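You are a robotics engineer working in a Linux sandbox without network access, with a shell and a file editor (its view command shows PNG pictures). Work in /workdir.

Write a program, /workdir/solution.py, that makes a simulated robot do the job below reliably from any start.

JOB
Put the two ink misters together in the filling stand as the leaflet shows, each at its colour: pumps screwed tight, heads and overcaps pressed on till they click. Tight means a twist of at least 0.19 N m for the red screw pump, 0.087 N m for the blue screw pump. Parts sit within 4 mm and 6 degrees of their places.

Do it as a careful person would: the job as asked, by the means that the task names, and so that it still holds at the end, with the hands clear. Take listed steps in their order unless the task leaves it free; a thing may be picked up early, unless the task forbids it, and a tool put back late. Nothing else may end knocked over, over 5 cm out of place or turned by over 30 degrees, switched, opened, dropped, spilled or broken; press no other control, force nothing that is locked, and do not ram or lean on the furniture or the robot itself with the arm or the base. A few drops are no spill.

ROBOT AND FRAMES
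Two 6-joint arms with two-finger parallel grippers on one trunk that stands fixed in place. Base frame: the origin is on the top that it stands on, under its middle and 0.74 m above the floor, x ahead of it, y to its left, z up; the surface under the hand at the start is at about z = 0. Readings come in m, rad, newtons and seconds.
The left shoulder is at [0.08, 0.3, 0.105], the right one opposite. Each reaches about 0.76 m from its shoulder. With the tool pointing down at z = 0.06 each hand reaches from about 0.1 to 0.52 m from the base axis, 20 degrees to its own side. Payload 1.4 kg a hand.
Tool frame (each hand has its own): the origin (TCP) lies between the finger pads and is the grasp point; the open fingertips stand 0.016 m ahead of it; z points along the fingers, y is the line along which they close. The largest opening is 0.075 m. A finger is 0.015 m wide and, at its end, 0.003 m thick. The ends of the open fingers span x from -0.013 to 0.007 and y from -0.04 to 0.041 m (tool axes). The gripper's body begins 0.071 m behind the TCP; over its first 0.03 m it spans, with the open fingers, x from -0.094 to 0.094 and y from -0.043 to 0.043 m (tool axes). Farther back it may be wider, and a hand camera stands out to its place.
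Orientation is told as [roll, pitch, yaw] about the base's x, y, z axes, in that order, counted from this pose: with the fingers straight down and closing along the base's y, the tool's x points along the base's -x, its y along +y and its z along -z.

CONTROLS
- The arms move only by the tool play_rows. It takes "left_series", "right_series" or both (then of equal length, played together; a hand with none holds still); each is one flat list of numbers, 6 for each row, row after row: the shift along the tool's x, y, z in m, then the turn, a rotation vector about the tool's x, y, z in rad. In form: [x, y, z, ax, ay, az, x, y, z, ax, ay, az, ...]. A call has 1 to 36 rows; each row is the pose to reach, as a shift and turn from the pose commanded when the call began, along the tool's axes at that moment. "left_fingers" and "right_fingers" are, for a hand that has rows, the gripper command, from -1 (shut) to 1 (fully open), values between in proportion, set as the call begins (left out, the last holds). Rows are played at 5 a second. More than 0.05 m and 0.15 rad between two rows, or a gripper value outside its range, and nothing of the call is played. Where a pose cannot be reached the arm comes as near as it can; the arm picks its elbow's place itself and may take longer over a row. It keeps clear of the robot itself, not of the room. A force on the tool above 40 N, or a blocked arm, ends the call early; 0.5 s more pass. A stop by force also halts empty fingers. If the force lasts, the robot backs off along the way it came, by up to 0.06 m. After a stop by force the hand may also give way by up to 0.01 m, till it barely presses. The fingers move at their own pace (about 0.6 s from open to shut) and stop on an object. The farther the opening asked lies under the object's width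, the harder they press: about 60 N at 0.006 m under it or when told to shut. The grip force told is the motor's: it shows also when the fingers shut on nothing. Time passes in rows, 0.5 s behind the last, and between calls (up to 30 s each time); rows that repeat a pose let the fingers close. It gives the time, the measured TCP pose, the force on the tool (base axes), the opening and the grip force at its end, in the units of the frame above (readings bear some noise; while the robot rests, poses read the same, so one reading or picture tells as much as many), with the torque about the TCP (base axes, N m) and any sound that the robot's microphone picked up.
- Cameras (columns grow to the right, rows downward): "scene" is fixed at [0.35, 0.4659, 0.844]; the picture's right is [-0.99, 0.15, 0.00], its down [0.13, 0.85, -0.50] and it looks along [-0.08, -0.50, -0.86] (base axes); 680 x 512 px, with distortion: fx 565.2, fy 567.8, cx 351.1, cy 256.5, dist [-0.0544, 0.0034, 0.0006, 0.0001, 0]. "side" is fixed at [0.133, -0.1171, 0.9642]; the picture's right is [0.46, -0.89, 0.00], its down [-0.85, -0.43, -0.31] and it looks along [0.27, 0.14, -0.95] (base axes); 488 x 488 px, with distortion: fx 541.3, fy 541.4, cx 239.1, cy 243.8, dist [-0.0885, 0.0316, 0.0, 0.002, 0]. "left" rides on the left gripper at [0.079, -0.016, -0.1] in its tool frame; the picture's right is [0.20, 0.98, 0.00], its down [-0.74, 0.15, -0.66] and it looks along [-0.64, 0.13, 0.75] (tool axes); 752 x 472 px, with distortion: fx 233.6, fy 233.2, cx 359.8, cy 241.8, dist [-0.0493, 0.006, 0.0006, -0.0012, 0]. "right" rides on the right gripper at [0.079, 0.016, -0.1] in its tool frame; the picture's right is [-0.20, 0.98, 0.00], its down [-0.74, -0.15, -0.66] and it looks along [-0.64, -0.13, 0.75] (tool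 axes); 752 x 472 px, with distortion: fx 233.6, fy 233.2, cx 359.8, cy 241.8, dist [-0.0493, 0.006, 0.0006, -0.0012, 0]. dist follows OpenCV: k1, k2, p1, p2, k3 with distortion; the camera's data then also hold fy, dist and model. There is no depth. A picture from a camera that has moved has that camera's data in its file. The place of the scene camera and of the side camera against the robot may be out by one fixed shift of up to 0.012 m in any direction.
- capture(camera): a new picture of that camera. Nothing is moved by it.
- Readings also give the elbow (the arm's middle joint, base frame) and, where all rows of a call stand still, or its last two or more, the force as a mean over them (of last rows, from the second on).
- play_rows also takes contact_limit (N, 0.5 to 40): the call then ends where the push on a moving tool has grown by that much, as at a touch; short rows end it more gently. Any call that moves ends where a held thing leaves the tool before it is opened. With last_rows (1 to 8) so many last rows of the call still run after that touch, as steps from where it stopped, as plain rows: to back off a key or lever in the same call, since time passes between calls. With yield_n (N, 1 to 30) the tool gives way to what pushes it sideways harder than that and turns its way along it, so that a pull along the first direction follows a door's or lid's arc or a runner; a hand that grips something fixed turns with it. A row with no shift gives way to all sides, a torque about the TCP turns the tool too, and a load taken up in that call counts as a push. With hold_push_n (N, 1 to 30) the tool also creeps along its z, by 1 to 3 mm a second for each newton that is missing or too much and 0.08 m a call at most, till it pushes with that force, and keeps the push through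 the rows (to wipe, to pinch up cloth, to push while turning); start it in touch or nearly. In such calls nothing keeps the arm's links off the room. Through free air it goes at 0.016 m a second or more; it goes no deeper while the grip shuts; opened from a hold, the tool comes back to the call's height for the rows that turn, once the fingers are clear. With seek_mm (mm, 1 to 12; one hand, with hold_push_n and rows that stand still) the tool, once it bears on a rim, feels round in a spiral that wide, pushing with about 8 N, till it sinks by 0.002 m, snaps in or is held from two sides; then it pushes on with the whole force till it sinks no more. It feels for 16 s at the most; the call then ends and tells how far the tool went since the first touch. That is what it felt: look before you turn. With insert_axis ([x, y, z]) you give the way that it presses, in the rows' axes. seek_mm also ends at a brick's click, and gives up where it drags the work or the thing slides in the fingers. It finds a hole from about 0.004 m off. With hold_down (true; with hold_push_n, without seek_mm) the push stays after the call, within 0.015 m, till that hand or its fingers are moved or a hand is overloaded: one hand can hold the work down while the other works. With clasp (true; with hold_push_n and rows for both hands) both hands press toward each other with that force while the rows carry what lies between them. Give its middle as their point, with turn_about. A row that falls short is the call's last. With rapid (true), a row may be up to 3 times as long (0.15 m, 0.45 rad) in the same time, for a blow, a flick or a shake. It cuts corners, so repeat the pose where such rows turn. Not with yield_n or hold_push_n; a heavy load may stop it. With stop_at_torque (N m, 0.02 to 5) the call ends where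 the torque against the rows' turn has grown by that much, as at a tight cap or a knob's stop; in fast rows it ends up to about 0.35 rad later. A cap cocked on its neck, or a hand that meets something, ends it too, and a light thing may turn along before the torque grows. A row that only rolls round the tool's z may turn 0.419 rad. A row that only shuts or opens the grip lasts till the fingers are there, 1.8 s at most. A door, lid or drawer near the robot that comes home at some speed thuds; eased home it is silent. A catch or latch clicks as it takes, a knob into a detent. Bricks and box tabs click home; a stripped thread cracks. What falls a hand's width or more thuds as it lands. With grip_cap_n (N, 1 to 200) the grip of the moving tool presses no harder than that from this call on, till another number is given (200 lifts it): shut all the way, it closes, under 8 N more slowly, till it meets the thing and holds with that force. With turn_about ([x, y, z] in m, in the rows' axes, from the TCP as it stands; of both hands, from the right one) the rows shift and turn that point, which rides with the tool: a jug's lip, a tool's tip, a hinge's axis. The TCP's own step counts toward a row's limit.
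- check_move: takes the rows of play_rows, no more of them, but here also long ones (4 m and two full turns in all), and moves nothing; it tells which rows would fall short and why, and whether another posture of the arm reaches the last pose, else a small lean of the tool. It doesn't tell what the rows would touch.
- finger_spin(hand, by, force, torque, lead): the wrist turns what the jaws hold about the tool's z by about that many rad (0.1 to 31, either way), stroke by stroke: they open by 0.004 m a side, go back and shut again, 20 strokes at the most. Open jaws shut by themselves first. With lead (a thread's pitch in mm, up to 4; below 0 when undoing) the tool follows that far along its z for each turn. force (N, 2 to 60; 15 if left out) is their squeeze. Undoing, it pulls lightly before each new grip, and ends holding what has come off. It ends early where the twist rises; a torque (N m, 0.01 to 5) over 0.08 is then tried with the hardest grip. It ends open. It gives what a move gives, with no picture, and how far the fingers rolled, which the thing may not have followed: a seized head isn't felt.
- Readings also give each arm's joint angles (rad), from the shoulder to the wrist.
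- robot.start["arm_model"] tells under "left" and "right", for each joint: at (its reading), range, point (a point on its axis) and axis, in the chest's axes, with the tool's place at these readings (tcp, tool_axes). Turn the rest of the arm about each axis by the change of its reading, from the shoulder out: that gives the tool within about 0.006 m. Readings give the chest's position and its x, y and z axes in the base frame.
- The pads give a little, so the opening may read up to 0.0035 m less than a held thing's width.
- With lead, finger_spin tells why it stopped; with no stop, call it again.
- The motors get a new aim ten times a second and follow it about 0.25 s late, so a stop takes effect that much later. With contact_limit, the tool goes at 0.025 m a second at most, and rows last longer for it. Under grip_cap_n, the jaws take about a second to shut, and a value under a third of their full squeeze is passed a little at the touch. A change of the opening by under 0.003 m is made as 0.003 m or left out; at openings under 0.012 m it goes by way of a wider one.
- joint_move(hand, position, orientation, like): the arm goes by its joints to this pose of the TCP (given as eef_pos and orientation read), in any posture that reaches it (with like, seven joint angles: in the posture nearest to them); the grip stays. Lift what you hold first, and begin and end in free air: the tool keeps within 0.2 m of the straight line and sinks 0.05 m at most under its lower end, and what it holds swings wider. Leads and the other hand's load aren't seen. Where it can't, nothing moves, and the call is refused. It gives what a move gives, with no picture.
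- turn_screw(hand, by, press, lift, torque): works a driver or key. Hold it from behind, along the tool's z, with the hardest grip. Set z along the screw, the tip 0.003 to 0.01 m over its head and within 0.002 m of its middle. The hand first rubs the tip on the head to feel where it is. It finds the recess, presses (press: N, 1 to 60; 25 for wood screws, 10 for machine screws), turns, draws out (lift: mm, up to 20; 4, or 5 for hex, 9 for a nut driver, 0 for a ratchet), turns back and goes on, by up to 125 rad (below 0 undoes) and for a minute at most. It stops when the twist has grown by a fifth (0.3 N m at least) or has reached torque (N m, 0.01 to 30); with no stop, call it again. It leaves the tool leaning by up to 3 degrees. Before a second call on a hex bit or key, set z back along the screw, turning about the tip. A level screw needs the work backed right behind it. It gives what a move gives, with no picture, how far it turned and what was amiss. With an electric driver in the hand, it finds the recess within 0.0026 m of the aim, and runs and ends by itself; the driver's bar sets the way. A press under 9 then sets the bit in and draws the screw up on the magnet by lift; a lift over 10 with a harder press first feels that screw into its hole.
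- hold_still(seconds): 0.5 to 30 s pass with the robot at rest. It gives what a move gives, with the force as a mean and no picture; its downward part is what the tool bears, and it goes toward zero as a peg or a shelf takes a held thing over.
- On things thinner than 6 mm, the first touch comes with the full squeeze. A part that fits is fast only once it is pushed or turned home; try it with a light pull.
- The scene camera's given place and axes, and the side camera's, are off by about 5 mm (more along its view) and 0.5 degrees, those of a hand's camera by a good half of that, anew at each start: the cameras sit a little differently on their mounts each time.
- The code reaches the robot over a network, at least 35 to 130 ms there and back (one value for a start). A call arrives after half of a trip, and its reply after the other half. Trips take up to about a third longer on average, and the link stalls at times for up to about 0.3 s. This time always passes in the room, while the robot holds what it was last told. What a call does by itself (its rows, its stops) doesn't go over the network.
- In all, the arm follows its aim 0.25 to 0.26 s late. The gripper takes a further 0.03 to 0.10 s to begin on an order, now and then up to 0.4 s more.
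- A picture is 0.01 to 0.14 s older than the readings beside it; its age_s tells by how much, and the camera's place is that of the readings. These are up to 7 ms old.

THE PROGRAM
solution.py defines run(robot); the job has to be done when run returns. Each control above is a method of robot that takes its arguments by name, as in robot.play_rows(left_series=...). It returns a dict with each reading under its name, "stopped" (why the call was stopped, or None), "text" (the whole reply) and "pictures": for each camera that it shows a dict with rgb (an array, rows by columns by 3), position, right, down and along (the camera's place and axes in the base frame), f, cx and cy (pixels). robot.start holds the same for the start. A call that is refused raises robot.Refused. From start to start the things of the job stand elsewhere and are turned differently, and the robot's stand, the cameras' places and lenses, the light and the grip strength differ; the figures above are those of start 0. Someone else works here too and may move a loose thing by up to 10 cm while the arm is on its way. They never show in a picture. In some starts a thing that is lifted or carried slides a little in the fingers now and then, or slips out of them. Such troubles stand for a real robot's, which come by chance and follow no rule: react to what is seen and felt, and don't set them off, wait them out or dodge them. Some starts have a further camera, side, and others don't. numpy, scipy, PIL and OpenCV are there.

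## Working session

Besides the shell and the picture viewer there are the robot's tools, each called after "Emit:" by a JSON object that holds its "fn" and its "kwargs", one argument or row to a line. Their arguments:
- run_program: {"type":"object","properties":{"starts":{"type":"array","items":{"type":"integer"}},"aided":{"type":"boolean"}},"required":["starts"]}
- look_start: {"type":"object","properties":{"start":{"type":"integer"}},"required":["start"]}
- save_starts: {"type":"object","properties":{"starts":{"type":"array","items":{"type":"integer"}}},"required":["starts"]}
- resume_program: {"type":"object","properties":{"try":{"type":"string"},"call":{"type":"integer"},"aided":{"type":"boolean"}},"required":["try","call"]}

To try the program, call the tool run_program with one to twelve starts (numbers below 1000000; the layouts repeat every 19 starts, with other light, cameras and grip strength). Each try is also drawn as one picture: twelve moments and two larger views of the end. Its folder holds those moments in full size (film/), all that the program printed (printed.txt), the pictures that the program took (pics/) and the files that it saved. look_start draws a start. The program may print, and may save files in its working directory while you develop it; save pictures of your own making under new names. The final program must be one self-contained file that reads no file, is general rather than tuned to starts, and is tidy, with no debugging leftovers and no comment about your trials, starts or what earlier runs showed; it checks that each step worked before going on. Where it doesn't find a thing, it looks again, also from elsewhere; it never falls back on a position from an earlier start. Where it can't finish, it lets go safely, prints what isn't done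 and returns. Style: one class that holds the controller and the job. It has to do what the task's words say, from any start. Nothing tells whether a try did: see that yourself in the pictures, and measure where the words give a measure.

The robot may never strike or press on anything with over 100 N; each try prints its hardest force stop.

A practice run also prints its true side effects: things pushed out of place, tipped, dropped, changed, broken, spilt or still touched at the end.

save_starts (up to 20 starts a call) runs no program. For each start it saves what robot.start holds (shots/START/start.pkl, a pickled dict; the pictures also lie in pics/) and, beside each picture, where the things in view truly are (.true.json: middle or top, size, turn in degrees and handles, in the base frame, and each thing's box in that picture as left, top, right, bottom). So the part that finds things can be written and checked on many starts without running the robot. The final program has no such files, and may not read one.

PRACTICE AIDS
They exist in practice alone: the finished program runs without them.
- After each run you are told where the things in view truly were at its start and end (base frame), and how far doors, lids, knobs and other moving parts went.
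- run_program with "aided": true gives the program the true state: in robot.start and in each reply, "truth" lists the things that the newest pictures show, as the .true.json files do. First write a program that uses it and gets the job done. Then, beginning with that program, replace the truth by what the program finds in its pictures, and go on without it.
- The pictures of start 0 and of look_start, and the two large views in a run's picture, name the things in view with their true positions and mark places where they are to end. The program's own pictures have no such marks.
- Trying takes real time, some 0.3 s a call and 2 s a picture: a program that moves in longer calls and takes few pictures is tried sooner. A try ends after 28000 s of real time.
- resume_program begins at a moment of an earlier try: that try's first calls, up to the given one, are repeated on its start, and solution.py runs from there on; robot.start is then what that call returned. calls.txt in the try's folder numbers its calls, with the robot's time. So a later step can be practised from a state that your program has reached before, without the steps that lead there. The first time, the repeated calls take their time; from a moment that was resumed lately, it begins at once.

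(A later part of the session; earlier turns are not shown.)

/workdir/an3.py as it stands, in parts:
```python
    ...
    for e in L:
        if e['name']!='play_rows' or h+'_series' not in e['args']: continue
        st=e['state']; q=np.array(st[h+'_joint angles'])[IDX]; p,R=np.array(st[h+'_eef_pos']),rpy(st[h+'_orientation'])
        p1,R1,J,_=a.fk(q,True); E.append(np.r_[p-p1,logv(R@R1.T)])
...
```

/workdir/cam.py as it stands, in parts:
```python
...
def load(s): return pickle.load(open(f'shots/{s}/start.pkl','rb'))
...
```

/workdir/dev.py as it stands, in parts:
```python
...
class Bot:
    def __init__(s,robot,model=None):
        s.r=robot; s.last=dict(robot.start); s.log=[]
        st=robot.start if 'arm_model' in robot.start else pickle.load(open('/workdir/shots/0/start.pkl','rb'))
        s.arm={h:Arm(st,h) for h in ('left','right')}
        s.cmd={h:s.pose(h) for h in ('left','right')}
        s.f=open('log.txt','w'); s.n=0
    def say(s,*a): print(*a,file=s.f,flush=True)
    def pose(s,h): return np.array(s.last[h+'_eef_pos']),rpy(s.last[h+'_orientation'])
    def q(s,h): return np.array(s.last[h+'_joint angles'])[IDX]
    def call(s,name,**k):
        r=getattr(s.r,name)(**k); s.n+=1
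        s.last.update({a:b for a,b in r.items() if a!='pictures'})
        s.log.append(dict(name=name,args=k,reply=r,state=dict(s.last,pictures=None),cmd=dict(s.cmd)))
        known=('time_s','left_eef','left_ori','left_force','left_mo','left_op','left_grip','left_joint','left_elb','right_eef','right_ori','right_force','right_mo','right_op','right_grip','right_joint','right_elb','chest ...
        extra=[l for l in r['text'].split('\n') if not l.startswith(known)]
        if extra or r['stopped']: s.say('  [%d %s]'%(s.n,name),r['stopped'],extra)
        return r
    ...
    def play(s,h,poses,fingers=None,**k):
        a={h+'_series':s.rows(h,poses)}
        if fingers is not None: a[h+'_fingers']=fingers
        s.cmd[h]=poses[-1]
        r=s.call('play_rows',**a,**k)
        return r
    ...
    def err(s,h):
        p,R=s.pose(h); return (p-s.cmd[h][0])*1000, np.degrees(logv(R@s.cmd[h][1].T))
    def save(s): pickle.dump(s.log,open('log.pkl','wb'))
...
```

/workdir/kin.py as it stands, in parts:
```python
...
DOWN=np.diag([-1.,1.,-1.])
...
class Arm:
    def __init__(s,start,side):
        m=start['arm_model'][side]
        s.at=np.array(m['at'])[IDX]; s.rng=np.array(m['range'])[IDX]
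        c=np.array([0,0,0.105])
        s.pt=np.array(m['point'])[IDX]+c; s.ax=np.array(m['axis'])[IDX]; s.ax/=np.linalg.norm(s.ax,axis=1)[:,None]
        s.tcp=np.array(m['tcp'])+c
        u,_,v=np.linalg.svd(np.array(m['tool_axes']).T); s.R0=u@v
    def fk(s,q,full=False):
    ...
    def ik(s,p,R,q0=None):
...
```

```bash
cd /workdir; grep -v "allow a turn" runs/004_start1/log.txt
```

```text
jm cmd [0. 0. 0. 0. 0. 0.] got [ -0.4  -1.2 -14.5   7.2  -5.7  20.6] F [0.7, -0.3, -0.1] [0.0, 0.04, 0.04] 1.1
hold cmd [0. 0. 0. 0. 0. 0.] got [  0.6  -0.4 -12.3   8.3  -5.5   7.6] F [0.2, -0.1, 0.9] [-0.02, 0.01, 0.03] 3.7
hold cmd [0. 0. 0. 0. 0. 0.] got [  0.6  -0.8 -11.5   7.8  -5.5   7.6] F [0.4, 0.0, 0.5] [0.03, 0.04, 0.02] 6.3
step cmd [ 3.  3.  3. -3.  3.  3.] got [ 0.8 -2.5 -7.3  5.4 -5.5  7.8] F [0.1, 0.2, 1.1] [-0.01, 0.03, -0.01] 7.2
step cmd [ 6.  6.  6. -6.  6.  6.] got [ 4.2 -1.  -7.3  1.6 -3.7  7.2] F [-0.2, 0.1, 0.9] [0.0, 0.03, -0.03] 8.0
step cmd [ 9.  9.  9. -9.  9.  9.] got [ 4.6 -0.8 -6.7  0.6 -0.7  7.6] F [-0.8, -0.3, 0.5] [-0.03, 0.0, -0.01] 8.9
step cmd [ 12.  12.  12. -12.  12.  12.] got [ 5.  -3.1  5.  -5.8 -0.4  8. ] F [-0.4, -0.1, 0.3] [0.01, 0.02, -0.04] 9.7
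step cmd [ 15.  15.  15. -15.  15.  15.] got [ 8.2 -1.6  4.3 -6.2  4.7  8.2] F [0.2, 0.0, 1.0] [-0.02, 0.01, -0.04] 10.6
step cmd [ 18.  18.  18. -18.  18.  18.] got [10.2  8.1  4.6 -8.5  8.4  8.2] F [0.1, 0.5, 0.7] [-0.04, 0.03, 0.01] 11.4
step cmd [ 21.  21.  21. -21.  21.  21.] got [ 13.8   9.3   8.5 -11.8  11.6  11.8] F [0.2, 1.4, 0.8] [0.01, 0.01, -0.03] 12.2
step cmd [ 24.  24.  24. -24.  24.  24.] got [ 14.6   9.7  17.5 -17.2  11.   12.6] F [0.3, 0.3, 0.7] [-0.01, 0.02, -0.02] 13.1
step cmd [ 27.  27.  27. -27.  27.  27.] got [ 19.9   8.7  19.5 -20.6  16.7  14.9] F [-0.4, 1.3, 1.3] [-0.04, 0.01, 0.0] 13.9
step cmd [ 30.  30.  30. -30.  30.  30.] got [ 23.1  18.5  20.  -21.1  20.5  23.1] F [-0.4, -0.1, 0.4] [-0.01, 0.02, 0.0] 14.8
step cmd [ 33.  33.  33. -33.  33.  33.] got [ 27.6  20.3  18.1 -21.3  24.4  25.6] F [0.1, 0.0, 0.3] [0.01, 0.03, -0.01] 15.6
step cmd [ 36.  36.  36. -36.  36.  36.] got [ 29.4  21.5  26.8 -27.1  24.7  27.4] F [0.2, 1.1, 1.3] [-0.01, 0.04, -0.03] 16.5
step cmd [ 33.  33.  33. -33.  33.  33.] got [ 29.3  21.1  27.6 -27.5  24.7  27.3] F [-0.2, 0.6, 1.5] [0.0, 0.03, -0.01] 17.3
step cmd [ 30.  30.  30. -30.  30.  30.] got [ 28.9  20.4  27.9 -27.2  24.7  26.9] F [-0.9, -0.3, 0.3] [-0.02, -0.02, -0.01] 18.2
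step cmd [ 27.  27.  27. -27.  27.  27.] got [ 27.2  20.2  27.8 -26.8  24.7  27.2] F [-0.9, 0.2, -0.6] [0.01, 0.01, -0.01] 19.0
step cmd [ 24.  24.  24. -24.  24.  24.] got [ 24.   20.1  28.2 -27.   22.8  26. ] F [-0.1, 0.1, -0.2] [0.01, 0.04, 0.01] 19.8
step cmd [ 21.  21.  21. -21.  21.  21.] got [ 23.6  19.8  28.2 -26.7  22.8  25.6] F [-0.6, -1.4, -0.4] [-0.01, 0.01, 0.02] 20.7
step cmd [ 18.  18.  18. -18.  18.  18.] got [ 23.6  19.8  27.9 -23.5  23.   25.6] F [-0.7, 0.3, -1.2] [0.0, -0.02, 0.03] 21.5
step cmd [ 15.  15.  15. -15.  15.  15.] got [ 20.3  19.1  27.9 -22.5  21.   26.3] F [-1.2, -0.7, -1.4] [0.03, -0.03, 0.03] 22.4
step cmd [ 12.  12.  12. -12.  12.  12.] got [ 19.8  20.5  24.8 -16.9  21.3  24.8] F [-0.4, 0.3, -2.5] [0.03, -0.05, -0.01] 23.2
step cmd [ 9.  9.  9. -9.  9.  9.] got [ 16.9  18.8  21.3 -14.7  20.3  18.9] F [-0.4, -0.4, -0.9] [0.02, -0.01, 0.02] 24.0
step cmd [ 6.  6.  6. -6.  6.  6.] got [ 13.7  18.1  21.4 -13.   18.4  16.7] F [0.3, -0.6, -1.1] [0.01, -0.04, 0.02] 24.9
step cmd [ 3.  3.  3. -3.  3.  3.] got [  8.7  18.5  18.6 -12.2  14.3  15.7] F [0.2, 0.0, -1.2] [0.05, -0.01, 0.03] 25.8
step cmd [0. 0. 0. 0. 0. 0.] got [ 7.7 17.8 17.3 -8.1 11.6  9.7] F [0.2, -0.7, -1.1] [0.01, -0.02, 0.0] 26.7
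step cmd [-3. -3. -3.  3. -3. -3.] got [ 0.9 16.1 10.9 -4.5  5.3  5.9] F [1.0, -0.7, -0.4] [0.02, -0.02, 0.04] 27.5
step cmd [-6. -6. -6.  6. -6. -6.] got [ 1.1 12.8 12.5 -4.6  4.1  6.1] F [0.1, 1.1, -0.7] [0.02, -0.01, 0.03] 28.4
step cmd [-9. -9. -9.  9. -9. -9.] got [-0.6 13.8  7.1  1.8  4.3  4.4] F [0.2, -0.3, -1.3] [0.01, -0.01, -0.02] 29.2
step cmd [-12. -12. -12.  12. -12. -12.] got [-6.8  5.4  3.2  3.7 -1.8  2.2] F [-0.1, -0.5, -0.4] [0.02, -0.03, 0.0] 30.1
step cmd [-15. -15. -15.  15. -15. -15.] got [-7.3  6.2  1.9  6.3 -3.5 -0.3] F [0.4, -0.2, -0.7] [-0.01, -0.01, 0.02] 31.0
step cmd [-18. -18. -18.  18. -18. -18.] got [-13.4  -1.4  -0.8   8.3  -9.4 -10.4] F [0.2, 0.4, -1.4] [0.05, 0.0, 0.05] 31.8
step cmd [-21. -21. -21.  21. -21. -21.] got [-12.9  -1.1  -7.8  15.1  -9.4 -10.9] F [0.8, 0.2, -2.2] [0.01, -0.01, 0.02] 32.6
step cmd [-24. -24. -24.  24. -24. -24.] got [-21.4  -6.3 -10.4  18.5 -14.9 -14.4] F [-0.1, -0.2, -0.6] [0.03, -0.05, 0.04] 33.5
step cmd [-27. -27. -27.  27. -27. -27.] got [-21.6  -6.9 -10.9  19.9 -16.9 -14.6] F [0.1, 0.7, -0.8] [0.02, -0.05, 0.01] 34.3
step cmd [-30. -30. -30.  30. -30. -30.] got [-22.6 -14.5 -12.7  21.6 -18.9 -21.7] F [0.1, -0.7, -0.1] [0.03, 0.01, 0.02] 35.1
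step cmd [-33. -33. -33.  33. -33. -33.] got [-24.6 -16.4 -14.5  24.5 -22.  -19.6] F [-0.1, -1.4, -1.5] [0.05, 0.02, 0.05] 36.0
step cmd [-36. -36. -36.  36. -36. -36.] got [-26.8 -18.4 -21.2  30.7 -24.4 -23.8] F [0.6, 0.3, -1.1] [0.02, 0.02, 0.02] 36.8
dither cmd [  8.2 -13.8 -27.5 -29.   18.8  24.8] got [  8.9 -10.4 -19.2 -30.1  19.3  26. ] F [0.3, -0.2, -0.7] [-0.03, -0.01, -0.04] 40.3
      err [ 0.7  3.4  8.3 -1.1  0.5  1.2] [-1.4 -0.3 -2.7] [-0.   0.6  0. ]
```

```bash
cd /workdir; cat > solution.py <<'EOF'
import sys; sys.path.insert(0,'/workdir')
from dev import *
np.set_printoptions(precision=1)
def run(robot):
    b=Bot(robot); h='left'; a=b.arm[h]
    def qm(): return a.ik(*b.pose(h),b.q(h))[0]
    p=np.array([0.3,0.33,0.12])
    r=b.call('joint_move',hand=h,position=list(p),orientation=[0,0,0]); b.cmd[h]=(p,DOWN)
    q0=a.ik(p,DOWN)[0]
    sg=np.array([1,1,-1,1,1,1.]); fr=np.array([.005,.013,.014,.011,.012,.011])
    rng=np.random.default_rng(0)
    def go(q):
        qc=a.ik(*b.cmd[h],q0)[0]; n=int(np.abs(q-qc).max()/0.03)+1
        return [a.fk(qc+(q-qc)*k/n) for k in range(1,n+1)]
    for n,rep,amp in ((4,1,2.5),(8,1,2.5),(16,1,2.5),(6,2,2),(12,2,2),(24,1,2)):
        E=[];D=[]
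        for t in range(8):
            q1=q0+rng.uniform(-.04,.04,6)
            rows=go(q1)+[a.fk(q1+sg*fr*amp*(1-k/n)*(-1)**k) for k in range(n+1) for _ in range(rep)]
            b.play(h,rows); E.append((qm()-q1)*1000); D.append(b.err(h)[0])
        b.say('dither',n,rep,amp,np.mean(E,0),np.std(E,0),np.std(D,0))
    for n,d in ((1,0.03),(3,0.03),(10,0.03),(4,0.08),(12,0.08)):
        E=[];D=[];E2=[]
        for t in range(8):
            q1=q0+rng.uniform(-.04,.04,6); s=sg*np.sign(rng.normal())
            rows=go(q1-s*(d+fr)); rows+=[rows[-1]]*2+[a.fk(q1+s*(fr-d*(1-k/n))) for k in range(1,n+1)]
            b.play(h,rows); E.append((qm()-q1)*1000*s); D.append((b.pose(h)[0]-a.fk(q1)[0])*1000*s[0])
            b.call('hold_still',seconds=1); E2.append((qm()-q1)*1000*s-E[-1])
        b.say('approach',n,d,np.mean(E,0),np.std(E,0),np.std(D,0),'creep',np.mean(E2,0),np.std(E2,0))
    b.save()
EOF
```

```text
(no output)
```

Emit:
{"fn": "run_program", "kwargs": {
  "starts": [1]
}}

```text
start 1: the program ran to its end; ended at 394 s after 129 calls; force stops 0; side effects: none; picture: runs/005_start1/film.png
truly, at the start (base frame, m): filling stand middle [0.327, 0.037, 0.023], turned 106.0 degrees; red spray bottle middle [0.474, -0.098, 0.051], turned 9.0 degrees; blue spray bottle middle [0.459, 0.044, 0.051], turned -99.0 degrees; red screw pump middle [0.425, -0.223, 0.066], turned -90.0 degrees; red spray head middle [0.305, -0.118, 0.015], turned -69.0 degrees; red overcap middle [0.366, 0.247, 0.021], turned 118.0 degrees; blue screw pump middle [0.425, -0.157, 0.066], turned -90.0 degrees; blue spray head middle [0.38, 0.203, 0.015], turned 24.0 degrees; blue overcap middle [0.456, -0.041, 0.021], turned 136.0 degrees; pump rack middle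 [0.425, -0.19, 0.045], turned -90.0 degrees; mister project board middle [0.355, 0.05, 0.004], turned -90.0 degrees; mister leaflet middle [0.625, 0.05, 0.133], turned -90.0 degrees
truly, at the end (base frame, m): filling stand middle [0.327, 0.037, 0.023], turned 106.0 degrees; red spray bottle middle [0.474, -0.098, 0.051], turned 9.0 degrees; blue spray bottle middle [0.459, 0.044, 0.051], turned -99.0 degrees; red screw pump middle [0.425, -0.223, 0.066], turned -90.0 degrees; red spray head middle [0.305, -0.118, 0.015], turned -69.0 degrees; red overcap middle [0.366, 0.247, 0.021], turned 118.0 degrees; blue screw pump middle [0.425, -0.157, 0.066], turned -90.0 degrees; blue spray head middle [0.38, 0.203, 0.015], turned 24.0 degrees; blue overcap middle [0.456, -0.041, 0.021], turned 136.0 degrees; pump rack middle [0.425, -0.19, 0.045], turned -90.0 degrees; mister project board middle [0.355, 0.05, 0.004], turned -90.0 degrees; mister leaflet middle [0.625, 0.05, 0.133], turned -90.0 degrees
```

```bash
cd /workdir; grep -v "allow a turn" runs/005_start1/log.txt
```

```text
dither 4 1 2.5 [ 0.3  7.9 -2.   1.9  3.2  1.5] [2.3 2.7 1.4 3.1 2.3 3.9] [0.5 0.6 0.4]
dither 8 1 2.5 [ 0.6  6.  -0.8  0.3  2.2  1.7] [2.5 2.  1.5 2.8 2.4 2.5] [0.5 0.7 0.5]
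dither 16 1 2.5 [ 1.7  6.5 -0.   0.2  1.6  1.9] [2.  2.  1.8 1.2 1.6 2. ] [0.4 0.5 0.3]
dither 6 2 2 [ 1.  -0.2  1.2  0.4  2.3  0.3] [1.  2.3 1.3 1.5 2.3 1.8] [0.4 0.4 0.4]
dither 12 2 2 [ 0.4  2.1 -0.1  0.8  0.7  0.4] [1.  1.1 1.6 1.5 0.8 0.9] [0.2 0.3 0.3]
dither 24 1 2 [-0.5  5.2 -1.5  1.1  2.1  1.9] [2.6 2.8 1.7 2.5 3.  2.3] [0.5 0.7 0.8]
approach 1 0.03 [-1.  -3.7  0.6 -4.7 -4.3 -6.9] [2.3 4.2 3.4 2.4 2.6 3.5] [0.5 0.4 1.2] creep [1.  2.1 1.6 8.2 7.4 8. ] [1.2 2.1 2.4 1.8 2.  2. ]
approach 3 0.03 [-1.7 -4.6 -1.7 -1.   0.5 -1.1] [1.2 3.4 1.6 2.  1.2 1.6] [0.6 0.4 0.8] creep [1.  1.  1.4 3.2 2.6 3.6] [0.9 1.8 1.6 2.1 1.2 1.4]
approach 10 0.03 [-2.3 -3.  -1.4  1.3  0.1 -0.1] [1.9 3.2 2.3 1.1 2.7 2.2] [0.7 0.3 0.9] creep [0.3 0.6 0.9 1.2 0.7 0.2] [0.7 1.3 1.2 1.2 0.9 0.7]
approach 4 0.08 [-1.4 -4.   0.4 -2.4 -2.3 -3.6] [1.4 3.  3.4 1.9 1.6 1.8] [0.6 0.3 0.7] creep [0.6 1.3 1.8 5.  4.3 4.5] [0.8 2.  2.1 2.  1.7 1.7]
approach 12 0.08 [-1.7 -3.4 -1.1 -0.2  0.7 -0. ] [2.1 2.4 3.7 1.2 1.5 1.3] [0.8 0.3 0.9] creep [0.8 1.5 1.9 2.4 1.7 1.3] [1.5 1.6 1.4 0.8 1.  1.6]
```

```bash
cd /workdir; mkdir -p src; cat > src/10_head.py <<'EOF'
"""Puts the two ink misters together in the filling stand."""
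from types import SimpleNamespace as Record

import cv2
import numpy as np

HANDS = ("left", "right")
JOINTS = [0, 1, 3, 4, 5, 6]
UP = np.array([0.0, 0.0, 1.0])
DOWN = np.diag([-1.0, 1.0, -1.0])
MAT_Z = 0.008
GRID = 0.02

# Joint friction as the lag it causes (rad), and signs that make the joints' shaking cancel at the tool.
FRICTION = np.array([0.006, 0.014, 0.015, 0.011, 0.012, 0.011])
SHAKE = np.array([1, 1, -1, 1, 1, 1]) * FRICTION
LINK_MASSES = (1.24, 0.85, 0.46, 0.35, 0.6)

# Errors of an arm: base shift and turn, joint zeros, sag, backlash, gear ratio, camera shift and turn.
ERROR_MEAN = np.r_[0, 0, -0.002, 0, -0.012, 0, np.zeros(6), 0, 0.001, 0.0006, 0.0055, 0.004, 0,
                   -0.003, -0.0008, -0.0005, -0.0004, -0.0018, -0.0012, np.zeros(12)]
ERROR_SPREAD = np.r_[0.003, 0.003, 0.002, 0.005, 0.008, 0.003, 0.006, 0.006, 0.006, 0.03, 0.03, 0.03,
                     1e-5, 0.0005, 0.0005, 0.002, 0.002, 1e-5, [0.0006] * 6, [0.004] * 6,
                     [0.003] * 3, [0.005] * 3]


# ---------------------------------------------------------------- geometry

def unit(v):
    v = np.asarray(v, float)
    return v / np.maximum(np.linalg.norm(v, axis=-1, keepdims=True), 1e-12)


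def turn(w):
    """Rotation matrices of rotation vectors."""
    w = np.asarray(w, float)
    angle = np.linalg.norm(w, axis=-1)[..., None, None]
    k = np.cross(np.eye(3), unit(w)[..., None, :])
    return np.eye(3) + np.sin(angle) * k + (1 - np.cos(angle)) * (k @ k)


def turn_of(r):
    """Rotation vectors of rotation matrices."""
    v = np.stack([r[..., 2, 1] - r[..., 1, 2], r[..., 0, 2] - r[..., 2, 0], r[..., 1, 0] - r[..., 0, 1]], -1) / 2
    angle = np.arctan2(np.linalg.norm(v, axis=-1), (np.trace(r, axis1=-2, axis2=-1) - 1) / 2)
    return unit(v) * angle[..., None]


def inverse(r):
    return np.swapaxes(r, -1, -2)


def apply(r, v):
    return (r @ np.asarray(v, float)[..., None])[..., 0]


def about(axis, angle):
    return turn(np.asarray(angle, float)[..., None] * np.eye(3)[axis])


def nearest_rotation(m):
    u, _, vt = np.linalg.svd(m)
    return u @ vt


def wrap(x, period):
    return (x + period / 2) % period - period / 2


# ---------------------------------------------------------------- arms

def make_arm(start, hand):
    model = start["arm_model"][hand]
    chest, axes = np.array(start["chest position"]), nearest_rotation(np.array(start["chest axes"]).T)
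    return Record(at=np.array(model["at"])[JOINTS], limits=np.array(model["range"])[JOINTS],
                  points=np.array(model["point"])[JOINTS] @ axes.T + chest,
                  axes=unit(np.array(model["axis"])[JOINTS] @ axes.T),
                  tcp=axes @ model["tcp"] + chest, tool=axes @ nearest_rotation(np.array(model["tool_axes"]).T),
                  errors=ERROR_MEAN.copy())


def chain(arm, q):
    """The tool's place and axes, and a point and the direction of every joint's axis."""
    steps = turn(arm.axes * (q - arm.at)[..., None])
    r, t = np.eye(3), np.zeros(np.shape(q)[:-1] + (3,))
    points, axes = [], []
    for i in range(6):
        points.append(apply(r, arm.points[i]) + t)
        r = r @ steps[..., i, :, :]
        axes.append(apply(r, arm.axes[i]))
        t = points[-1] - apply(r, arm.points[i])
    return apply(r, arm.tcp) + t, r @ arm.tool, np.stack(points, -2), np.stack(axes, -2)


def jacobian(p, points, axes):
    return inverse(np.concatenate([np.cross(axes, p[..., None, :] - points), axes], -1))


def gravity_torques(arm, q):
    p, r, points, axes = chain(arm, q)
    centres = [(points[..., i, :] + points[..., i + 1, :]) / 2 for i in range(1, 5)]
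    centres.append(points[..., 5, :] + 0.04 * r[..., 2])
    torques = np.zeros(np.shape(q))
    for k, (centre, mass) in enumerate(zip(centres, LINK_MASSES)):
        moments = np.cross(centre[..., None, :] - points, -9.81 * mass * UP)
        torques[..., :k + 2] += (moments * axes).sum(-1)[..., :k + 2]
    return torques


def true_chain(arm, q, play=0.0):
    """Like chain, with the arm's calibrated errors; play tells which side of its backlash a joint is on."""
    e = arm.errors
    p, r, points, axes = chain(arm, q + e[6:12] + e[12:18] * gravity_torques(arm, q) + e[18:24] * play
                               + e[24:30] * (q - arm.at))
    tilt, foot = turn(e[3:6]), arm.points[0]
    return (p - foot) @ tilt.T + foot + e[:3], tilt @ r, (points - foot) @ tilt.T + foot + e[:3], axes @ tilt.T


def solve_joints(arm, p, r, q=None, model=true_chain, rounds=12):
    """Joint angles for tool poses, and how far (rad) they stay inside their limits; below 0 is out of reach."""
    p = np.asarray(p, float)
    shape = np.broadcast_shapes(p.shape[:-1], r.shape[:-2])
    if q is None:
        q = np.broadcast_to(arm.at, shape + (6,)).copy()
        wrist = p + apply(r, WRIST) - arm.points[0]
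        rest = arm.points[4] - arm.points[0]
        swing = np.arctan2(wrist[..., 1], wrist[..., 0]) - np.arctan2(rest[1], rest[0])
        spin = inverse(about(2, swing) @ arm.tool) @ r
        q[..., 0] += swing * arm.axes[0, 2]
        q[..., 5] += (np.arctan2(spin[..., 1, 0] - spin[..., 0, 1], spin[..., 0, 0] + spin[..., 1, 1])
                      * (arm.axes[5] @ arm.tool[:, 2]))
    weights = np.array([1, 1, 1, 0.2, 0.2, 0.2])
    for _ in range(rounds):
        p1, r1, points, axes = model(arm, q)
        miss = np.concatenate([p - p1, turn_of(r @ inverse(r1))], -1) * weights
        if np.abs(miss).max() < 1e-5:
            break
        j = jacobian(p1, points, axes) * weights[:, None]
        step = apply(inverse(j), np.linalg.solve(j @ inverse(j) + 2e-6 * np.eye(6), miss[..., None])[..., 0])
        q = q + step * np.minimum(1, 0.5 / (np.abs(step).max(-1, keepdims=True) + 1e-12))
    room = np.minimum(q - arm.limits[:, 0], arm.limits[:, 1] - q).min(-1)
    return q, np.where(np.linalg.norm(miss, axis=-1) < 3e-4, room, -1.0)


WRIST = np.array([-0.044, 0.0, -0.165])


def hand_pose(heading, lean=0.0, lean_heading=None):
    """Tool axes with the camera looking toward heading and the fingers leaning from straight down."""
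    heading = np.asarray(heading, float)
    way = heading if lean_heading is None else np.asarray(lean_heading, float)
    axis = np.stack([np.sin(way), -np.cos(way), 0 * way], -1)
    return turn(axis * np.asarray(lean, float)[..., None]) @ about(2, heading) @ DOWN


EOF
cat > src/20_view.py <<'EOF'
# ---------------------------------------------------------------- pictures

def make_view(camera, picture):
    lens = np.array([[picture["f"], 0, picture["cx"]], [0, picture.get("fy", picture["f"]), picture["cy"]], [0, 0, 1.0]])
    axes = nearest_rotation(np.array([picture["right"], picture["down"], picture["along"]]).T)
    return Record(camera=camera, rgb=np.ascontiguousarray(picture["rgb"]), t=np.array(picture["position"], float),
                  r=axes, lens=lens, dist=np.array(picture.get("dist", np.zeros(5)), float))


def to_pixels(view, c):
    z = np.maximum(c[..., 2], 1e-3)
    x, y = c[..., 0] / z, c[..., 1] / z
    k1, k2, p1, p2, k3 = view.dist
    s = np.minimum(x * x + y * y, 4.5)
    gain = 1 + s * (k1 + s * (k2 + s * k3))
    u = x * gain + 2 * p1 * x * y + p2 * (s + 2 * np.minimum(x * x, 4.5))
    v = y * gain + 2 * p2 * x * y + p1 * (s + 2 * np.minimum(y * y, 4.5))
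    return np.stack([view.lens[0, 0] * u + view.lens[0, 2], view.lens[1, 1] * v + view.lens[1, 2]], -1)


def project(view, points):
    return to_pixels(view, (points - view.t) @ view.r)


def rays(view, pixels):
    """Directions of the lines of sight through pixels."""
    pixels = np.asarray(pixels, float).reshape(-1, 1, 2)
    if not len(pixels):
        return np.zeros((0, 3))
    xy = cv2.undistortPointsIter(pixels, view.lens, view.dist, None, None, (3, 30, 1e-6))[:, 0]
    return unit(np.c_[xy, np.ones(len(xy))]) @ view.r.T


def at_height(view, directions, z):
    return view.t + directions * ((z - view.t[2]) / np.minimum(directions[:, 2], -1e-3))[:, None]


def sample(image, pixels):
    """The image's values at sub-pixel places, zero outside."""
    flat = np.clip(pixels.reshape(-1, 2), -9, 9999).astype(np.float32)
    padded = np.vstack([flat, np.zeros((1000 - len(flat) % 1000, 2), np.float32)]).reshape(-1, 1000, 2)
    values = cv2.remap(image, padded, None, cv2.INTER_LINEAR, borderMode=cv2.BORDER_CONSTANT)
    return values.reshape(-1, *image.shape[2:])[:len(flat)].reshape(pixels.shape[:-1] + image.shape[2:])


def blur(image, sigma):
    return cv2.GaussianBlur(image, (0, 0), sigma)


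def grow(mask, pixels):
    return cv2.dilate(mask.astype(np.uint8), np.ones((2 * pixels + 1,) * 2, np.uint8)) > 0


# ---------------------------------------------------------------- the board's grid as a gauge

def grid_lines(view):
    """The strength of thin bright lines on plain grey ground, and where that ground is."""
    rgb = view.rgb.astype(np.float32)
    tone = np.log(blur(rgb, 1.5) + 4)
    grey = np.log(rgb @ np.float32([0.3, 0.5, 0.2]) + 4)
    smooth = blur(grey, 1.5)
    plain = ((np.abs(tone[..., 0] - tone[..., 1] + 0.03) < 0.16) & (np.abs(tone[..., 2] - tone[..., 1] + 0.04) < 0.2)
             & (tone[..., 1] > 3.3) & (np.hypot(cv2.Sobel(smooth, -1, 1, 0), cv2.Sobel(smooth, -1, 0, 1)) < 0.24))
    plain = (~grow(~plain, 4)).astype(np.float32)
    plain[:3], plain[-3:], plain[:, :3], plain[:, -3:] = 0, 0, 0, 0
    return (blur(grey, 0.8) - blur(grey, 2.5)) * plain, plain


def search_grid(view, lines, plain, grid, span, yaw_span):
    """Turns and lifts the view till the lines it sees are evenly spaced, then shifts it onto the nearest ones."""
    noise = np.sqrt(blur(lines ** 2, 15) / np.maximum(blur(plain, 15), 0.05))
    directions = rays(view, np.argwhere((lines > 1.6 * noise) & (plain > 0))[:, ::-1])
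    directions = directions[np.linalg.norm(at_height(view, directions, MAT_Z) - view.t, axis=1) < 0.4]
    if len(directions) < 200:
        return 0.0
    directions = directions[::len(directions) // 2000 + 1].astype(np.float32)

    def waves(tries):
        d = (about(2, -grid[2]) @ turn(tries[:, :3])).astype(np.float32) @ directions.T
        scale = ((MAT_Z - view.t[2]) * (1 + tries[:, 3]) * 2 * np.pi / GRID).astype(np.float32)
        phase = d[:, :2] / np.minimum(d[:, 2:], -1e-3) * scale[:, None, None]
        return np.cos(phase).mean(2) + 1j * np.sin(phase).mean(2)

    def best_of(tries):
        found = np.concatenate([waves(tries[i:i + 200]) for i in range(0, len(tries), 200)])
        k = np.sqrt(np.abs(found)).sum(1).argmax()
        return tries[k], found[k]

    tilts, yaws = (np.arange(-np.ceil(s / 0.025), np.ceil(s / 0.025) + 1) * 0.025 for s in (span, yaw_span))
    best, wave = best_of(np.array(np.meshgrid(tilts, tilts, yaws, [-0.04, 0, 0.04])).reshape(4, -1).T)
    for step in (0.012, 0.012, 0.006, 0.006, 0.003):
        best, wave = best_of(best + np.array(np.meshgrid(*[[-step, 0, step]] * 4)).reshape(4, -1).T)
    axes = about(2, grid[2])[:2, :2]
    shift = wrap(-np.angle(wave) * GRID / 2 / np.pi - (view.t[:2] - grid[:2]) @ axes, GRID)
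    view.r = turn(best[:3]) @ view.r
    view.t = view.t + np.r_[axes @ shift, (view.t[2] - MAT_Z) * best[3]]
    return np.abs(wave).min() * np.sqrt(len(directions))


def fit_grid(view, lines, plain, grid, spread):
    """Refines the view's pose on the grid's lines. Returns the information matrix, or None if too few are seen."""
    axes, origin = about(2, grid[2]), np.r_[grid[:2], MAT_Z]
    nodes = np.array(np.meshgrid(np.arange(-19, 20), np.arange(-19, 20), [0])).reshape(3, -1).T
    nodes = (nodes + np.round((view.t - origin) @ axes / GRID) * [1, 1, 0]) * GRID @ axes.T + origin
    ways = np.repeat(axes.T[:2], len(nodes), 0)
    middles = np.vstack([nodes, nodes]) + ways * GRID / 2
    seen = ((sample(plain, project(view, middles)) > 0.5) & ((middles - view.t) @ view.r[:, 2] > 0.03)
            & (np.linalg.norm(middles - view.t, axis=1) < 0.45))
    middles, ways = middles[seen], ways[seen]
    if len(middles) < 12:
        return None
    t0, r0, stiffness = view.t, view.r, np.linalg.inv(spread)
    for reach in (5, 3, 2):
        along = project(view, middles[:, None] + ways[:, None] * np.linspace(-0.009, 0.009, 19)[:, None])
        length = np.linalg.norm(along[:, -1] - along[:, 0], axis=1)
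        normals = unit(along[:, -1] - along[:, 0])[:, ::-1] * [-1, 1]
        offsets = np.arange(-reach - 0.5, reach + 0.51, 0.5)
        probes = along[:, :, None] + normals[:, None, None] * offsets[:, None]
        profile = sample(lines, probes).mean(1)
        k = profile[:, 1:-1].argmax(1) + 1
        before, peak, after = (profile[np.arange(len(k)), k + i] for i in (-1, 0, 1))
        found = offsets[k] + np.clip((before - after) / np.minimum(before - 2 * peak + after, -1e-9), -2, 2) / 4
        target = (along[:, 9] * normals).sum(1) + found
        good = (peak > 0.003) & (peak >= before) & (peak >= after) & (length > 7)
        good &= sample(plain, probes).mean((1, 2)) > 0.7
        trust = good * np.clip(peak / 0.012, 0, 1) ** 2 * np.clip(length / 20, 0, 1) / 0.35 ** 2
        for _ in range(4):
            c = (middles - view.t) @ view.r
            pixels = to_pixels(view, c)
            miss = target - (pixels * normals).sum(1)
            slope = np.stack([((to_pixels(view, c + 1e-5 * e) - pixels) * normals).sum(1) / 1e-5
                              for e in np.eye(3)], 1) @ view.r.T
            j = np.c_[-slope, np.cross(slope, middles - view.t)]
            weights = trust / (1 + (4 * miss / reach) ** 2) ** 2
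            information = j.T @ (j * weights[:, None])
            drift = np.r_[view.t - t0, turn_of(view.r @ r0.T)]
            step = np.linalg.solve(information + stiffness, j.T @ (weights * miss) - stiffness @ drift)
            view.t, view.r = view.t + step[:3], turn(step[3:]) @ view.r
    view.hits = int((good & (np.abs(miss) < 0.6)).sum()), int(good.sum())
    if view.hits[0] < 12 or view.hits[0] < 0.62 * view.hits[1]:
        view.t, view.r = t0, r0
        return None
    return information


def camera_pose(arm, shot):
    """Where a hand's camera truly is for the joint readings of a shot, and how that depends on the arm's errors."""
    e = arm.errors
    p, r, points, axes = true_chain(arm, shot.q, shot.play)
    t = p + apply(r, shot.mount_t + e[30:33])
    joints = jacobian(t, points, axes)
    j = np.zeros(np.shape(t)[:-1] + (6, 36))
    j[..., :6] = np.eye(6)
    j[..., :3, 3:6] = -np.cross(np.eye(3), (t - arm.points[0])[..., None, :])
    for k, factor in enumerate((np.ones(6), gravity_torques(arm, shot.q), shot.play, shot.q - arm.at)):
        j[..., 6 * k + 6:6 * k + 12] = joints * factor[..., None, :]
    j[..., :3, 30:33] = j[..., 3:, 33:] = r
    return t, r @ turn(e[33:]) @ shot.mount_r, j


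EOF
```

```text
(no output)
```

```bash
cd /workdir; python3 - <<'EOF'
import re
s=open('src/10_head.py').read()
s=s.replace('''    tilt, foot = turn(e[3:6]), arm.points[0]
    return (p - foot) @ tilt.T + foot + e[:3], tilt @ r, (points - foot) @ tilt.T + foot + e[:3], axes @ tilt.T
''','''    tilt = turn(e[3:6])
    return p @ tilt.T + e[:3], tilt @ r, points @ tilt.T + e[:3], axes @ tilt.T
''')
s=s.replace("ERROR_SPREAD = np.r_[0.003, 0.003, 0.002, 0.005, 0.008, 0.003,","ERROR_SPREAD = np.r_[0.02, 0.02, 0.003, 0.005, 0.008, 0.3,")
s=s.replace('''WRIST = np.array([-0.044, 0.0, -0.165])


''','')
s=s.replace('''LINK_MASSES = (1.24, 0.85, 0.46, 0.35, 0.6)
''','''LINK_MASSES = (1.24, 0.85, 0.46, 0.35, 0.6)
WRIST = np.array([-0.044, 0.0, -0.165])
''')
open('src/10_head.py','w').write(s)
s=open('src/20_view.py').read()
s=s.replace("(t - arm.points[0])[..., None, :])","(t - e[:3])[..., None, :])")
s=s.replace("def search_grid(view, lines, plain, grid, span, yaw_span):","def search_grid(view, lines, plain, span, yaw_span):")
s=s.replace("d = (about(2, -grid[2]) @ turn(tries[:, :3])).astype","d = (about(2, tries[:, 2]) @ turn(tries[:, :3] * [1, 1, 0])).astype")
s=s.replace('''    axes = about(2, grid[2])[:2, :2]
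    shift = wrap(-np.angle(wave) * GRID / 2 / np.pi - (view.t[:2] - grid[:2]) @ axes, GRID)
    view.r = turn(best[:3]) @ view.r
    view.t = view.t + np.r_[axes @ shift, (view.t[2] - MAT_Z) * best[3]]
''','''    view.r = about(2, best[2]) @ turn(best[:3] * [1, 1, 0]) @ view.r
    view.t = view.t + np.r_[wrap(-np.angle(wave) * GRID / 2 / np.pi - view.t[:2], GRID), (view.t[2] - MAT_Z) * best[3]]
''')
s=s.replace("def fit_grid(view, lines, plain, grid, spread):","def fit_grid(view, lines, plain, spread):")
s=s.replace('''    axes, origin = about(2, grid[2]), np.r_[grid[:2], MAT_Z]
''','')
s=s.replace('''    nodes = (nodes + np.round((view.t - origin) @ axes / GRID) * [1, 1, 0]) * GRID @ axes.T + origin
    ways = np.repeat(axes.T[:2], len(nodes), 0)
''','''    nodes = (nodes + np.round(view.t / GRID) * [1, 1, 0]) * GRID + MAT_Z * UP
    ways = np.repeat(np.eye(3)[:2], len(nodes), 0)
''')
s+='''def calibrate(arm, rounds=3):
    """Fits the arm's errors to all its shots. The frame of the job is that of the board's grid."""
    shots = Record(**{key: np.array([vars(shot)[key] for shot in arm.shots]) for key in vars(arm.shots[0])})
    weights = np.linalg.inv(np.linalg.inv(shots.information + np.eye(6)) + POSE_NOISE)
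    for _ in range(rounds):
        t, r, j = camera_pose(arm, shots)
        miss = np.c_[shots.t - t, turn_of(shots.r @ inverse(r))]
        trust = weights / (1 + (miss * apply(weights, miss)).sum(1) / 40)[:, None, None]
        arm.spread = np.linalg.inv((inverse(j) @ trust @ j).sum(0) + np.diag(ERROR_SPREAD ** -2))
        arm.errors = arm.errors + arm.spread @ (apply(inverse(j) @ trust, miss).sum(0)
                                                - (arm.errors - ERROR_MEAN) / ERROR_SPREAD ** 2)


'''
open('src/20_view.py','w').write(s)
s=open('src/10_head.py').read()
s=s.replace('''[0.003] * 3, [0.005] * 3]
''','''[0.003] * 3, [0.005] * 3]
POSE_NOISE = np.diag([0.0005, 0.0005, 0.0003, 0.0012, 0.001, 0.0015]) ** 2
''')
s=s.replace("errors=ERROR_MEAN.copy())","errors=ERROR_MEAN.copy(), spread=np.diag(ERROR_SPREAD ** 2), shots=[])")
open('src/10_head.py','w').write(s)
EOF
cat > src/50_control.py <<'EOF'
class Misters:
    """The controller of the two arms and the job that it does."""

    def __init__(self, robot):
        self.robot = robot
        self.now = dict(robot.start)
        self.arms = {hand: make_arm(robot.start, hand) for hand in HANDS}
        for hand, arm in self.arms.items():
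            arm.command, arm.play = self.joints(hand), np.zeros(6)

    # ------------------------------------------------------------ readings

    def call(self, name, **arguments):
        reply = getattr(self.robot, name)(**arguments)
        self.now.update(reply)
        return reply

    def read_pose(self, hand):
        roll, pitch, yaw = self.now[hand + "_orientation"]
        return np.array(self.now[hand + "_eef_pos"]), about(2, yaw) @ about(1, pitch) @ about(0, roll) @ DOWN

    def joints(self, hand):
        coarse = np.array(self.now[hand + "_joint angles"])[JOINTS]
        return (coarse + solve_joints(self.arms[hand], *self.read_pose(hand), coarse, chain, 2)[0]) / 2

    def pose(self, hand):
        return true_chain(self.arms[hand], self.joints(hand), self.arms[hand].play)[:2]

    # ------------------------------------------------------------ motion

    def play(self, paths, fingers=None, **options):
        """Plays rows of joint commands, {hand: rows}; the shorter path waits at its end."""
        count = max(len(rows) for rows in paths.values())
        for first in range(0, count, 36):
            arguments = {hand + "_fingers": value for hand, value in (fingers or {}).items()}
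            for hand, rows in paths.items():
                arm = self.arms[hand]
                rows = np.asarray(rows)[np.minimum(np.arange(first, min(first + 36, count)), len(rows) - 1)]
                rows = np.clip(rows, arm.limits[:, 0] + 0.004, arm.limits[:, 1] - 0.004)
                (p0, r0), (p, r) = chain(arm, arm.command)[:2], chain(arm, rows)[:2]
                arguments[hand + "_series"] = np.c_[(p - p0) @ r0, turn_of(r0.T @ r)].ravel().tolist()
                arm.command = rows[-1]
            reply = self.call("play_rows", **arguments, **options)
            for hand in paths:
                arm = self.arms[hand]
                if reply["stopped"]:
                    arm.command = self.joints(hand)
                arm.play = np.tanh((arm.command - self.joints(hand)) / 0.004)
            if reply["stopped"]:
                break
        return reply

    def rows_through(self, hand, stations, step=0.035):
        """Rows from the present command through joint stations, at most step (m) apart."""
        arm = self.arms[hand]
        stations = np.vstack([arm.command, stations])
        blend = np.linspace(0, 1, 11)[1:, None]
        dense = np.vstack([stations[:1]] + [a + (b - a) * blend for a, b in zip(stations, stations[1:])])
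        p, r = chain(arm, dense)[:2]
        lengths = np.maximum(np.linalg.norm(np.diff(p, axis=0), axis=1) / step,
                             np.linalg.norm(turn_of(r[1:] @ inverse(r[:-1])), axis=1) / min(0.12, 6 * step))
        marks = np.r_[0, np.cumsum(lengths + 1e-9)]
        wanted = np.linspace(0, marks[-1], int(marks[-1]) + 2)[1:]
        return np.stack([np.interp(wanted, marks, dense[:, i]) for i in range(6)], 1)

    def line(self, hand, p, r, start=None):
        """Joint stations along a straight line of the tool."""
        arm = self.arms[hand]
        start = arm.command if start is None else start
        p0, r0 = true_chain(arm, start)[:2]
        swing = turn_of(r @ r0.T)
        parts = np.linspace(0, 1, 2 + int(np.linalg.norm(p - p0) / 0.01 + np.linalg.norm(swing) / 0.1))[1:, None]
        end = solve_joints(arm, p, r)[0]
        return solve_joints(arm, p0 + (p - p0) * parts, turn(swing * parts) @ r0, start + (end - start) * parts)[0]

    def settle(self, hand, stations=None, vigour=1.8, step=0.035):
        """Goes through the stations and shakes off the joints' friction at the last one."""
        arm = self.arms[hand]
        rows = np.zeros((0, 6)) if stations is None else self.rows_through(hand, stations, step)
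        goal = rows[-1] if len(rows) else arm.command
        fading = np.repeat(np.linspace(vigour, 0.6, 9) * (-1) ** np.arange(9), 2)
        reply = self.play({hand: np.vstack([rows, goal + fading[:, None] * SHAKE, goal])})
        arm.command, arm.play = self.joints(hand), np.zeros(6)
        return reply

    def glide(self, hand, p, r, step=0.008, **options):
        """A straight move that leads every joint by its friction."""
        arm = self.arms[hand]
        start = self.joints(hand)
        stations = self.line(hand, p, r, start)
        count = 2 + int(np.linalg.norm(p - true_chain(arm, start)[0]) / step
                        + np.abs(stations[-1] - start).max() / 0.06)
        marks, stations = np.linspace(0, 1, len(stations) + 1), np.vstack([start, stations])
        rows = np.stack([np.interp(np.linspace(0, 1, count + 1), marks, stations[:, i]) for i in range(6)], 1)
        lead = FRICTION * np.tanh(np.diff(rows, axis=0) * count / 0.004)
        return self.play({hand: np.vstack([rows[1:] + lead, rows[-1] + 0.7 * lead[-1]])}, **options)

    def grip(self, hand, opening, force=200, rows=5):
        value = float(np.clip(opening / 0.0375 - 1, -1, 1))
        self.play({hand: [self.arms[hand].command] * rows}, {hand: value}, grip_cap_n=force)
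        return self.now[hand + "_opening"]

    # ------------------------------------------------------------ seeing

    def look(self, hand, free=True):
        """A picture from a hand, its camera placed by the arm's calibration and by the board's grid."""
        arm = self.arms[hand]
        view = make_view(hand, self.call("capture", camera=hand)["pictures"][hand])
        p, r = self.read_pose(hand)
        shot = Record(q=self.joints(hand), play=arm.play, mount_t=(view.t - p) @ r, mount_r=r.T @ view.r)
        expected_t, expected_r, j = camera_pose(arm, shot)
        spread = j @ arm.spread @ j.T + POSE_NOISE * (4 if free else 25)
        doubt = np.sqrt(np.diag(spread))
        lines, plain = grid_lines(view)
        view.t, view.r = expected_t, expected_r
        information = fit_grid(view, lines, plain, spread) if doubt[:3].max() < 0.0015 else None
        if information is None:
            if search_grid(view, lines, plain, 2.5 * doubt[3:5].max(), min(2.5 * doubt[5], 0.78)) > 6:
                information = fit_grid(view, lines, plain, spread + 25 * POSE_NOISE)
        if information is not None:
            miss = np.r_[view.t - expected_t, turn_of(view.r @ expected_r.T)]
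            total = spread + np.linalg.inv(information + np.eye(6))
            view.surprise = miss @ np.linalg.solve(total, miss)
            if view.surprise > 40:
                information = None
        view.gauged = information is not None
        if not view.gauged:
            view.t, view.r = expected_t, expected_r
        elif free:
            shot.t, shot.r, shot.information = view.t, view.r, information
            arm.shots.append(shot)
            calibrate(arm)
        view.shot, view.opening, view.miss = shot, self.now[hand + "_opening"], np.r_[view.t - expected_t, turn_of(view.r @ expected_r.T)]
        return view

    def tool_in(self, view):
        """The pose of the tool that carried the camera of this view."""
        e = self.arms[view.camera].errors
        r = view.r @ (turn(e[33:]) @ view.shot.mount_r).T
        return view.t - r @ (view.shot.mount_t + e[30:33]), r

    def survey_stations(self, hand):
        side = 1 if hand == "left" else -1
        for x, y, z, heading, lean, lean_heading in SURVEY:
            yield solve_joints(self.arms[hand], [x, side * y, z], hand_pose(side * heading, lean, side * lean_heading),
                               model=chain)[0]

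    def survey(self):
        rise = {}
        for hand, arm in self.arms.items():
            p, r = self.read_pose(hand)
            rise[hand] = self.rows_through(hand, solve_joints(arm, p + [[0, 0, 0.025], [-0.08, 0, 0.04]], r, model=chain)[0])
        self.play(rise)
        views = []
        for stations in zip(*(self.survey_stations(hand) for hand in HANDS)):
            self.play({hand: np.vstack([self.rows_through(hand, [q]), q, q]) for hand, q in zip(HANDS, stations)})
            views += [self.look(hand) for hand in HANDS]
        return views

EOF
cat >> src/10_head.py <<'EOF'
EOF
python3 - <<'EOF'
s=open('/workdir/src/10_head.py').read()
s=s.replace('''POSE_NOISE =''','''SURVEY = ((0.28, 0.32, 0.165, -0.3, 0.05, 0), (0.25, 0.3, 0.17, 0.6, 0.1, 0), (0.22, 0.27, 0.17, -0.7, 0.1, -0.3),
          (0.22, 0.17, 0.165, -0.3, 0.05, -0.5), (0.3, 0.16, 0.175, -1.2, 0.25, -0.9), (0.38, 0.22, 0.165, -1.5, 0.2, 0.3),
          (0.36, 0.3, 0.17, -0.8, 0.3, -0.6), (0.26, 0.36, 0.165, -0.6, 0.05, 0))
POSE_NOISE =''')
open('/workdir/src/10_head.py','w').write(s)
EOF
cat > build.sh <<'EOF'
cd /workdir; cat src/*.py > mister.py
EOF
cat > devbase.py <<'EOF'
import sys,pickle,time,json,os
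sys.path.insert(0,'/workdir')
import mister as M
from mister import *
np.set_printoptions(precision=2,suppress=True,linewidth=200)
KNOWN=('time_s','chest','taken')+tuple(h+'_'+k for h in HANDS for k in ('eef','ori','force','mo','op','grip','joint','elb','mean'))+('left joints allow','right joints allow')
class Dev(M.Misters):
    def __init__(s,robot):
        s.f=open('log.txt','w'); s.n=0; s.calls=[]; s.shown=[]
        super().__init__(robot)
    def say(s,*a): print(*a,file=s.f,flush=True)
    def call(s,name,**k):
        r=super().call(name,**k); s.n+=1
        s.calls.append((name,k,{a:b for a,b in r.items() if a!='pictures'}))
        extra=[l for l in r['text'].split('\n') if not l.startswith(KNOWN)]
        if extra or r['stopped']: s.say('  [%d %s]'%(s.n,name),r['stopped'],extra)
        return r
    def look(s,h,*a,**k):
        v=super().look(h,*a,**k); v.n=s.n; v.truth=s.now.get('truth'); s.shown.append(v)
        if getattr(s,'chatty',1): s.say('  look',s.n,h,v.gauged,getattr(v,'hits',None),'%.0f'%getattr(v,'surprise',-1),v.miss[:3]*1000,np.degrees(v.miss[3:]))
        return v
    def true(s,name):
        for t in s.now['truth']:
            if t['name']==name: return t
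    def dump(s):
        d={k:v for k,v in vars(s).items() if k not in ('robot','f')}; d['now']=dict(d['now'],pictures=None)
        pickle.dump(d,open('state.pkl','wb'))
    def restore(s,path):
        d=pickle.load(open(path,'rb')); d['shown']=[]; d['calls']=[]; vars(s).update(d)
def resume(robot,path,cls=Dev):
    s=cls.__new__(cls); s.robot=robot; s.f=open('log.txt','w'); s.restore('/workdir/runs/'+path+'/state.pkl'); return s
EOF
sh build.sh; cat > solution.py <<'EOF'
import sys; sys.path.insert(0,'/workdir')
from devbase import *
def run(robot):
    b=Dev(robot)
    try:
        b.views=b.survey()
        for h in HANDS:
            e=b.arms[h].errors; sd=np.sqrt(np.diag(b.arms[h].spread))
            b.say(h,'base',e[:3]*1000,np.degrees(e[3:6]),'off',np.degrees(e[6:12]),'mount',e[30:33]*1000,np.degrees(e[33:]),'sd',sd[30:33]*1000,np.degrees(sd[33:]))
    finally: b.dump()
EOF
python3 -c "
from mister import *; from cam import load
d=load(0); m=Misters(Record(start=d))
for x,y,z,heading,lean,lh in SURVEY: print(solve_joints(m.arms['left'],[x,y,z],hand_pose(heading,lean,lh),model=chain))
print(hand_pose(0,0.3))
"
```

```text
(array([-0.02798573, -0.07341201,  1.73074422,  1.43420057,  1.56931073,
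       -0.32789538]), array(0.10168943))
(array([-0.11854986, -0.2426534 ,  1.84897202,  1.43591541,  1.55891405,
        0.4820923 ]), array(0.09997459))
(array([ 0.29176431, -0.33743422,  1.91300549,  1.46594358,  1.56988487,
       -0.40813918]), array(0.06994642))
(array([ 0.62018914, -0.12781707,  1.77912848,  1.4405801 ,  1.5767135 ,
        0.32009568]), array(0.0953099))
(array([ 0.57196835, -0.0451759 ,  1.65857216,  1.29093427,  1.49090743,
       -0.61846163]), array(0.24495573))
(array([ 0.42934302,  0.15024906,  1.52981293,  1.31143587,  1.70346446,
       -1.08059842]), array(0.22445413))
(array([ 0.00905931,  0.00591954,  1.62938566,  1.254759  ,  1.40529588,
       -0.76992831]), array(0.281131))
(array([-0.15362141, -0.15994209,  1.80773377,  1.44430301,  1.56304864,
       -0.75337682]), array(0.09158699))
[[-0.95533649  0.          0.29552021]
 [ 0.          1.          0.        ]
 [-0.29552021  0.         -0.95533649]]
```

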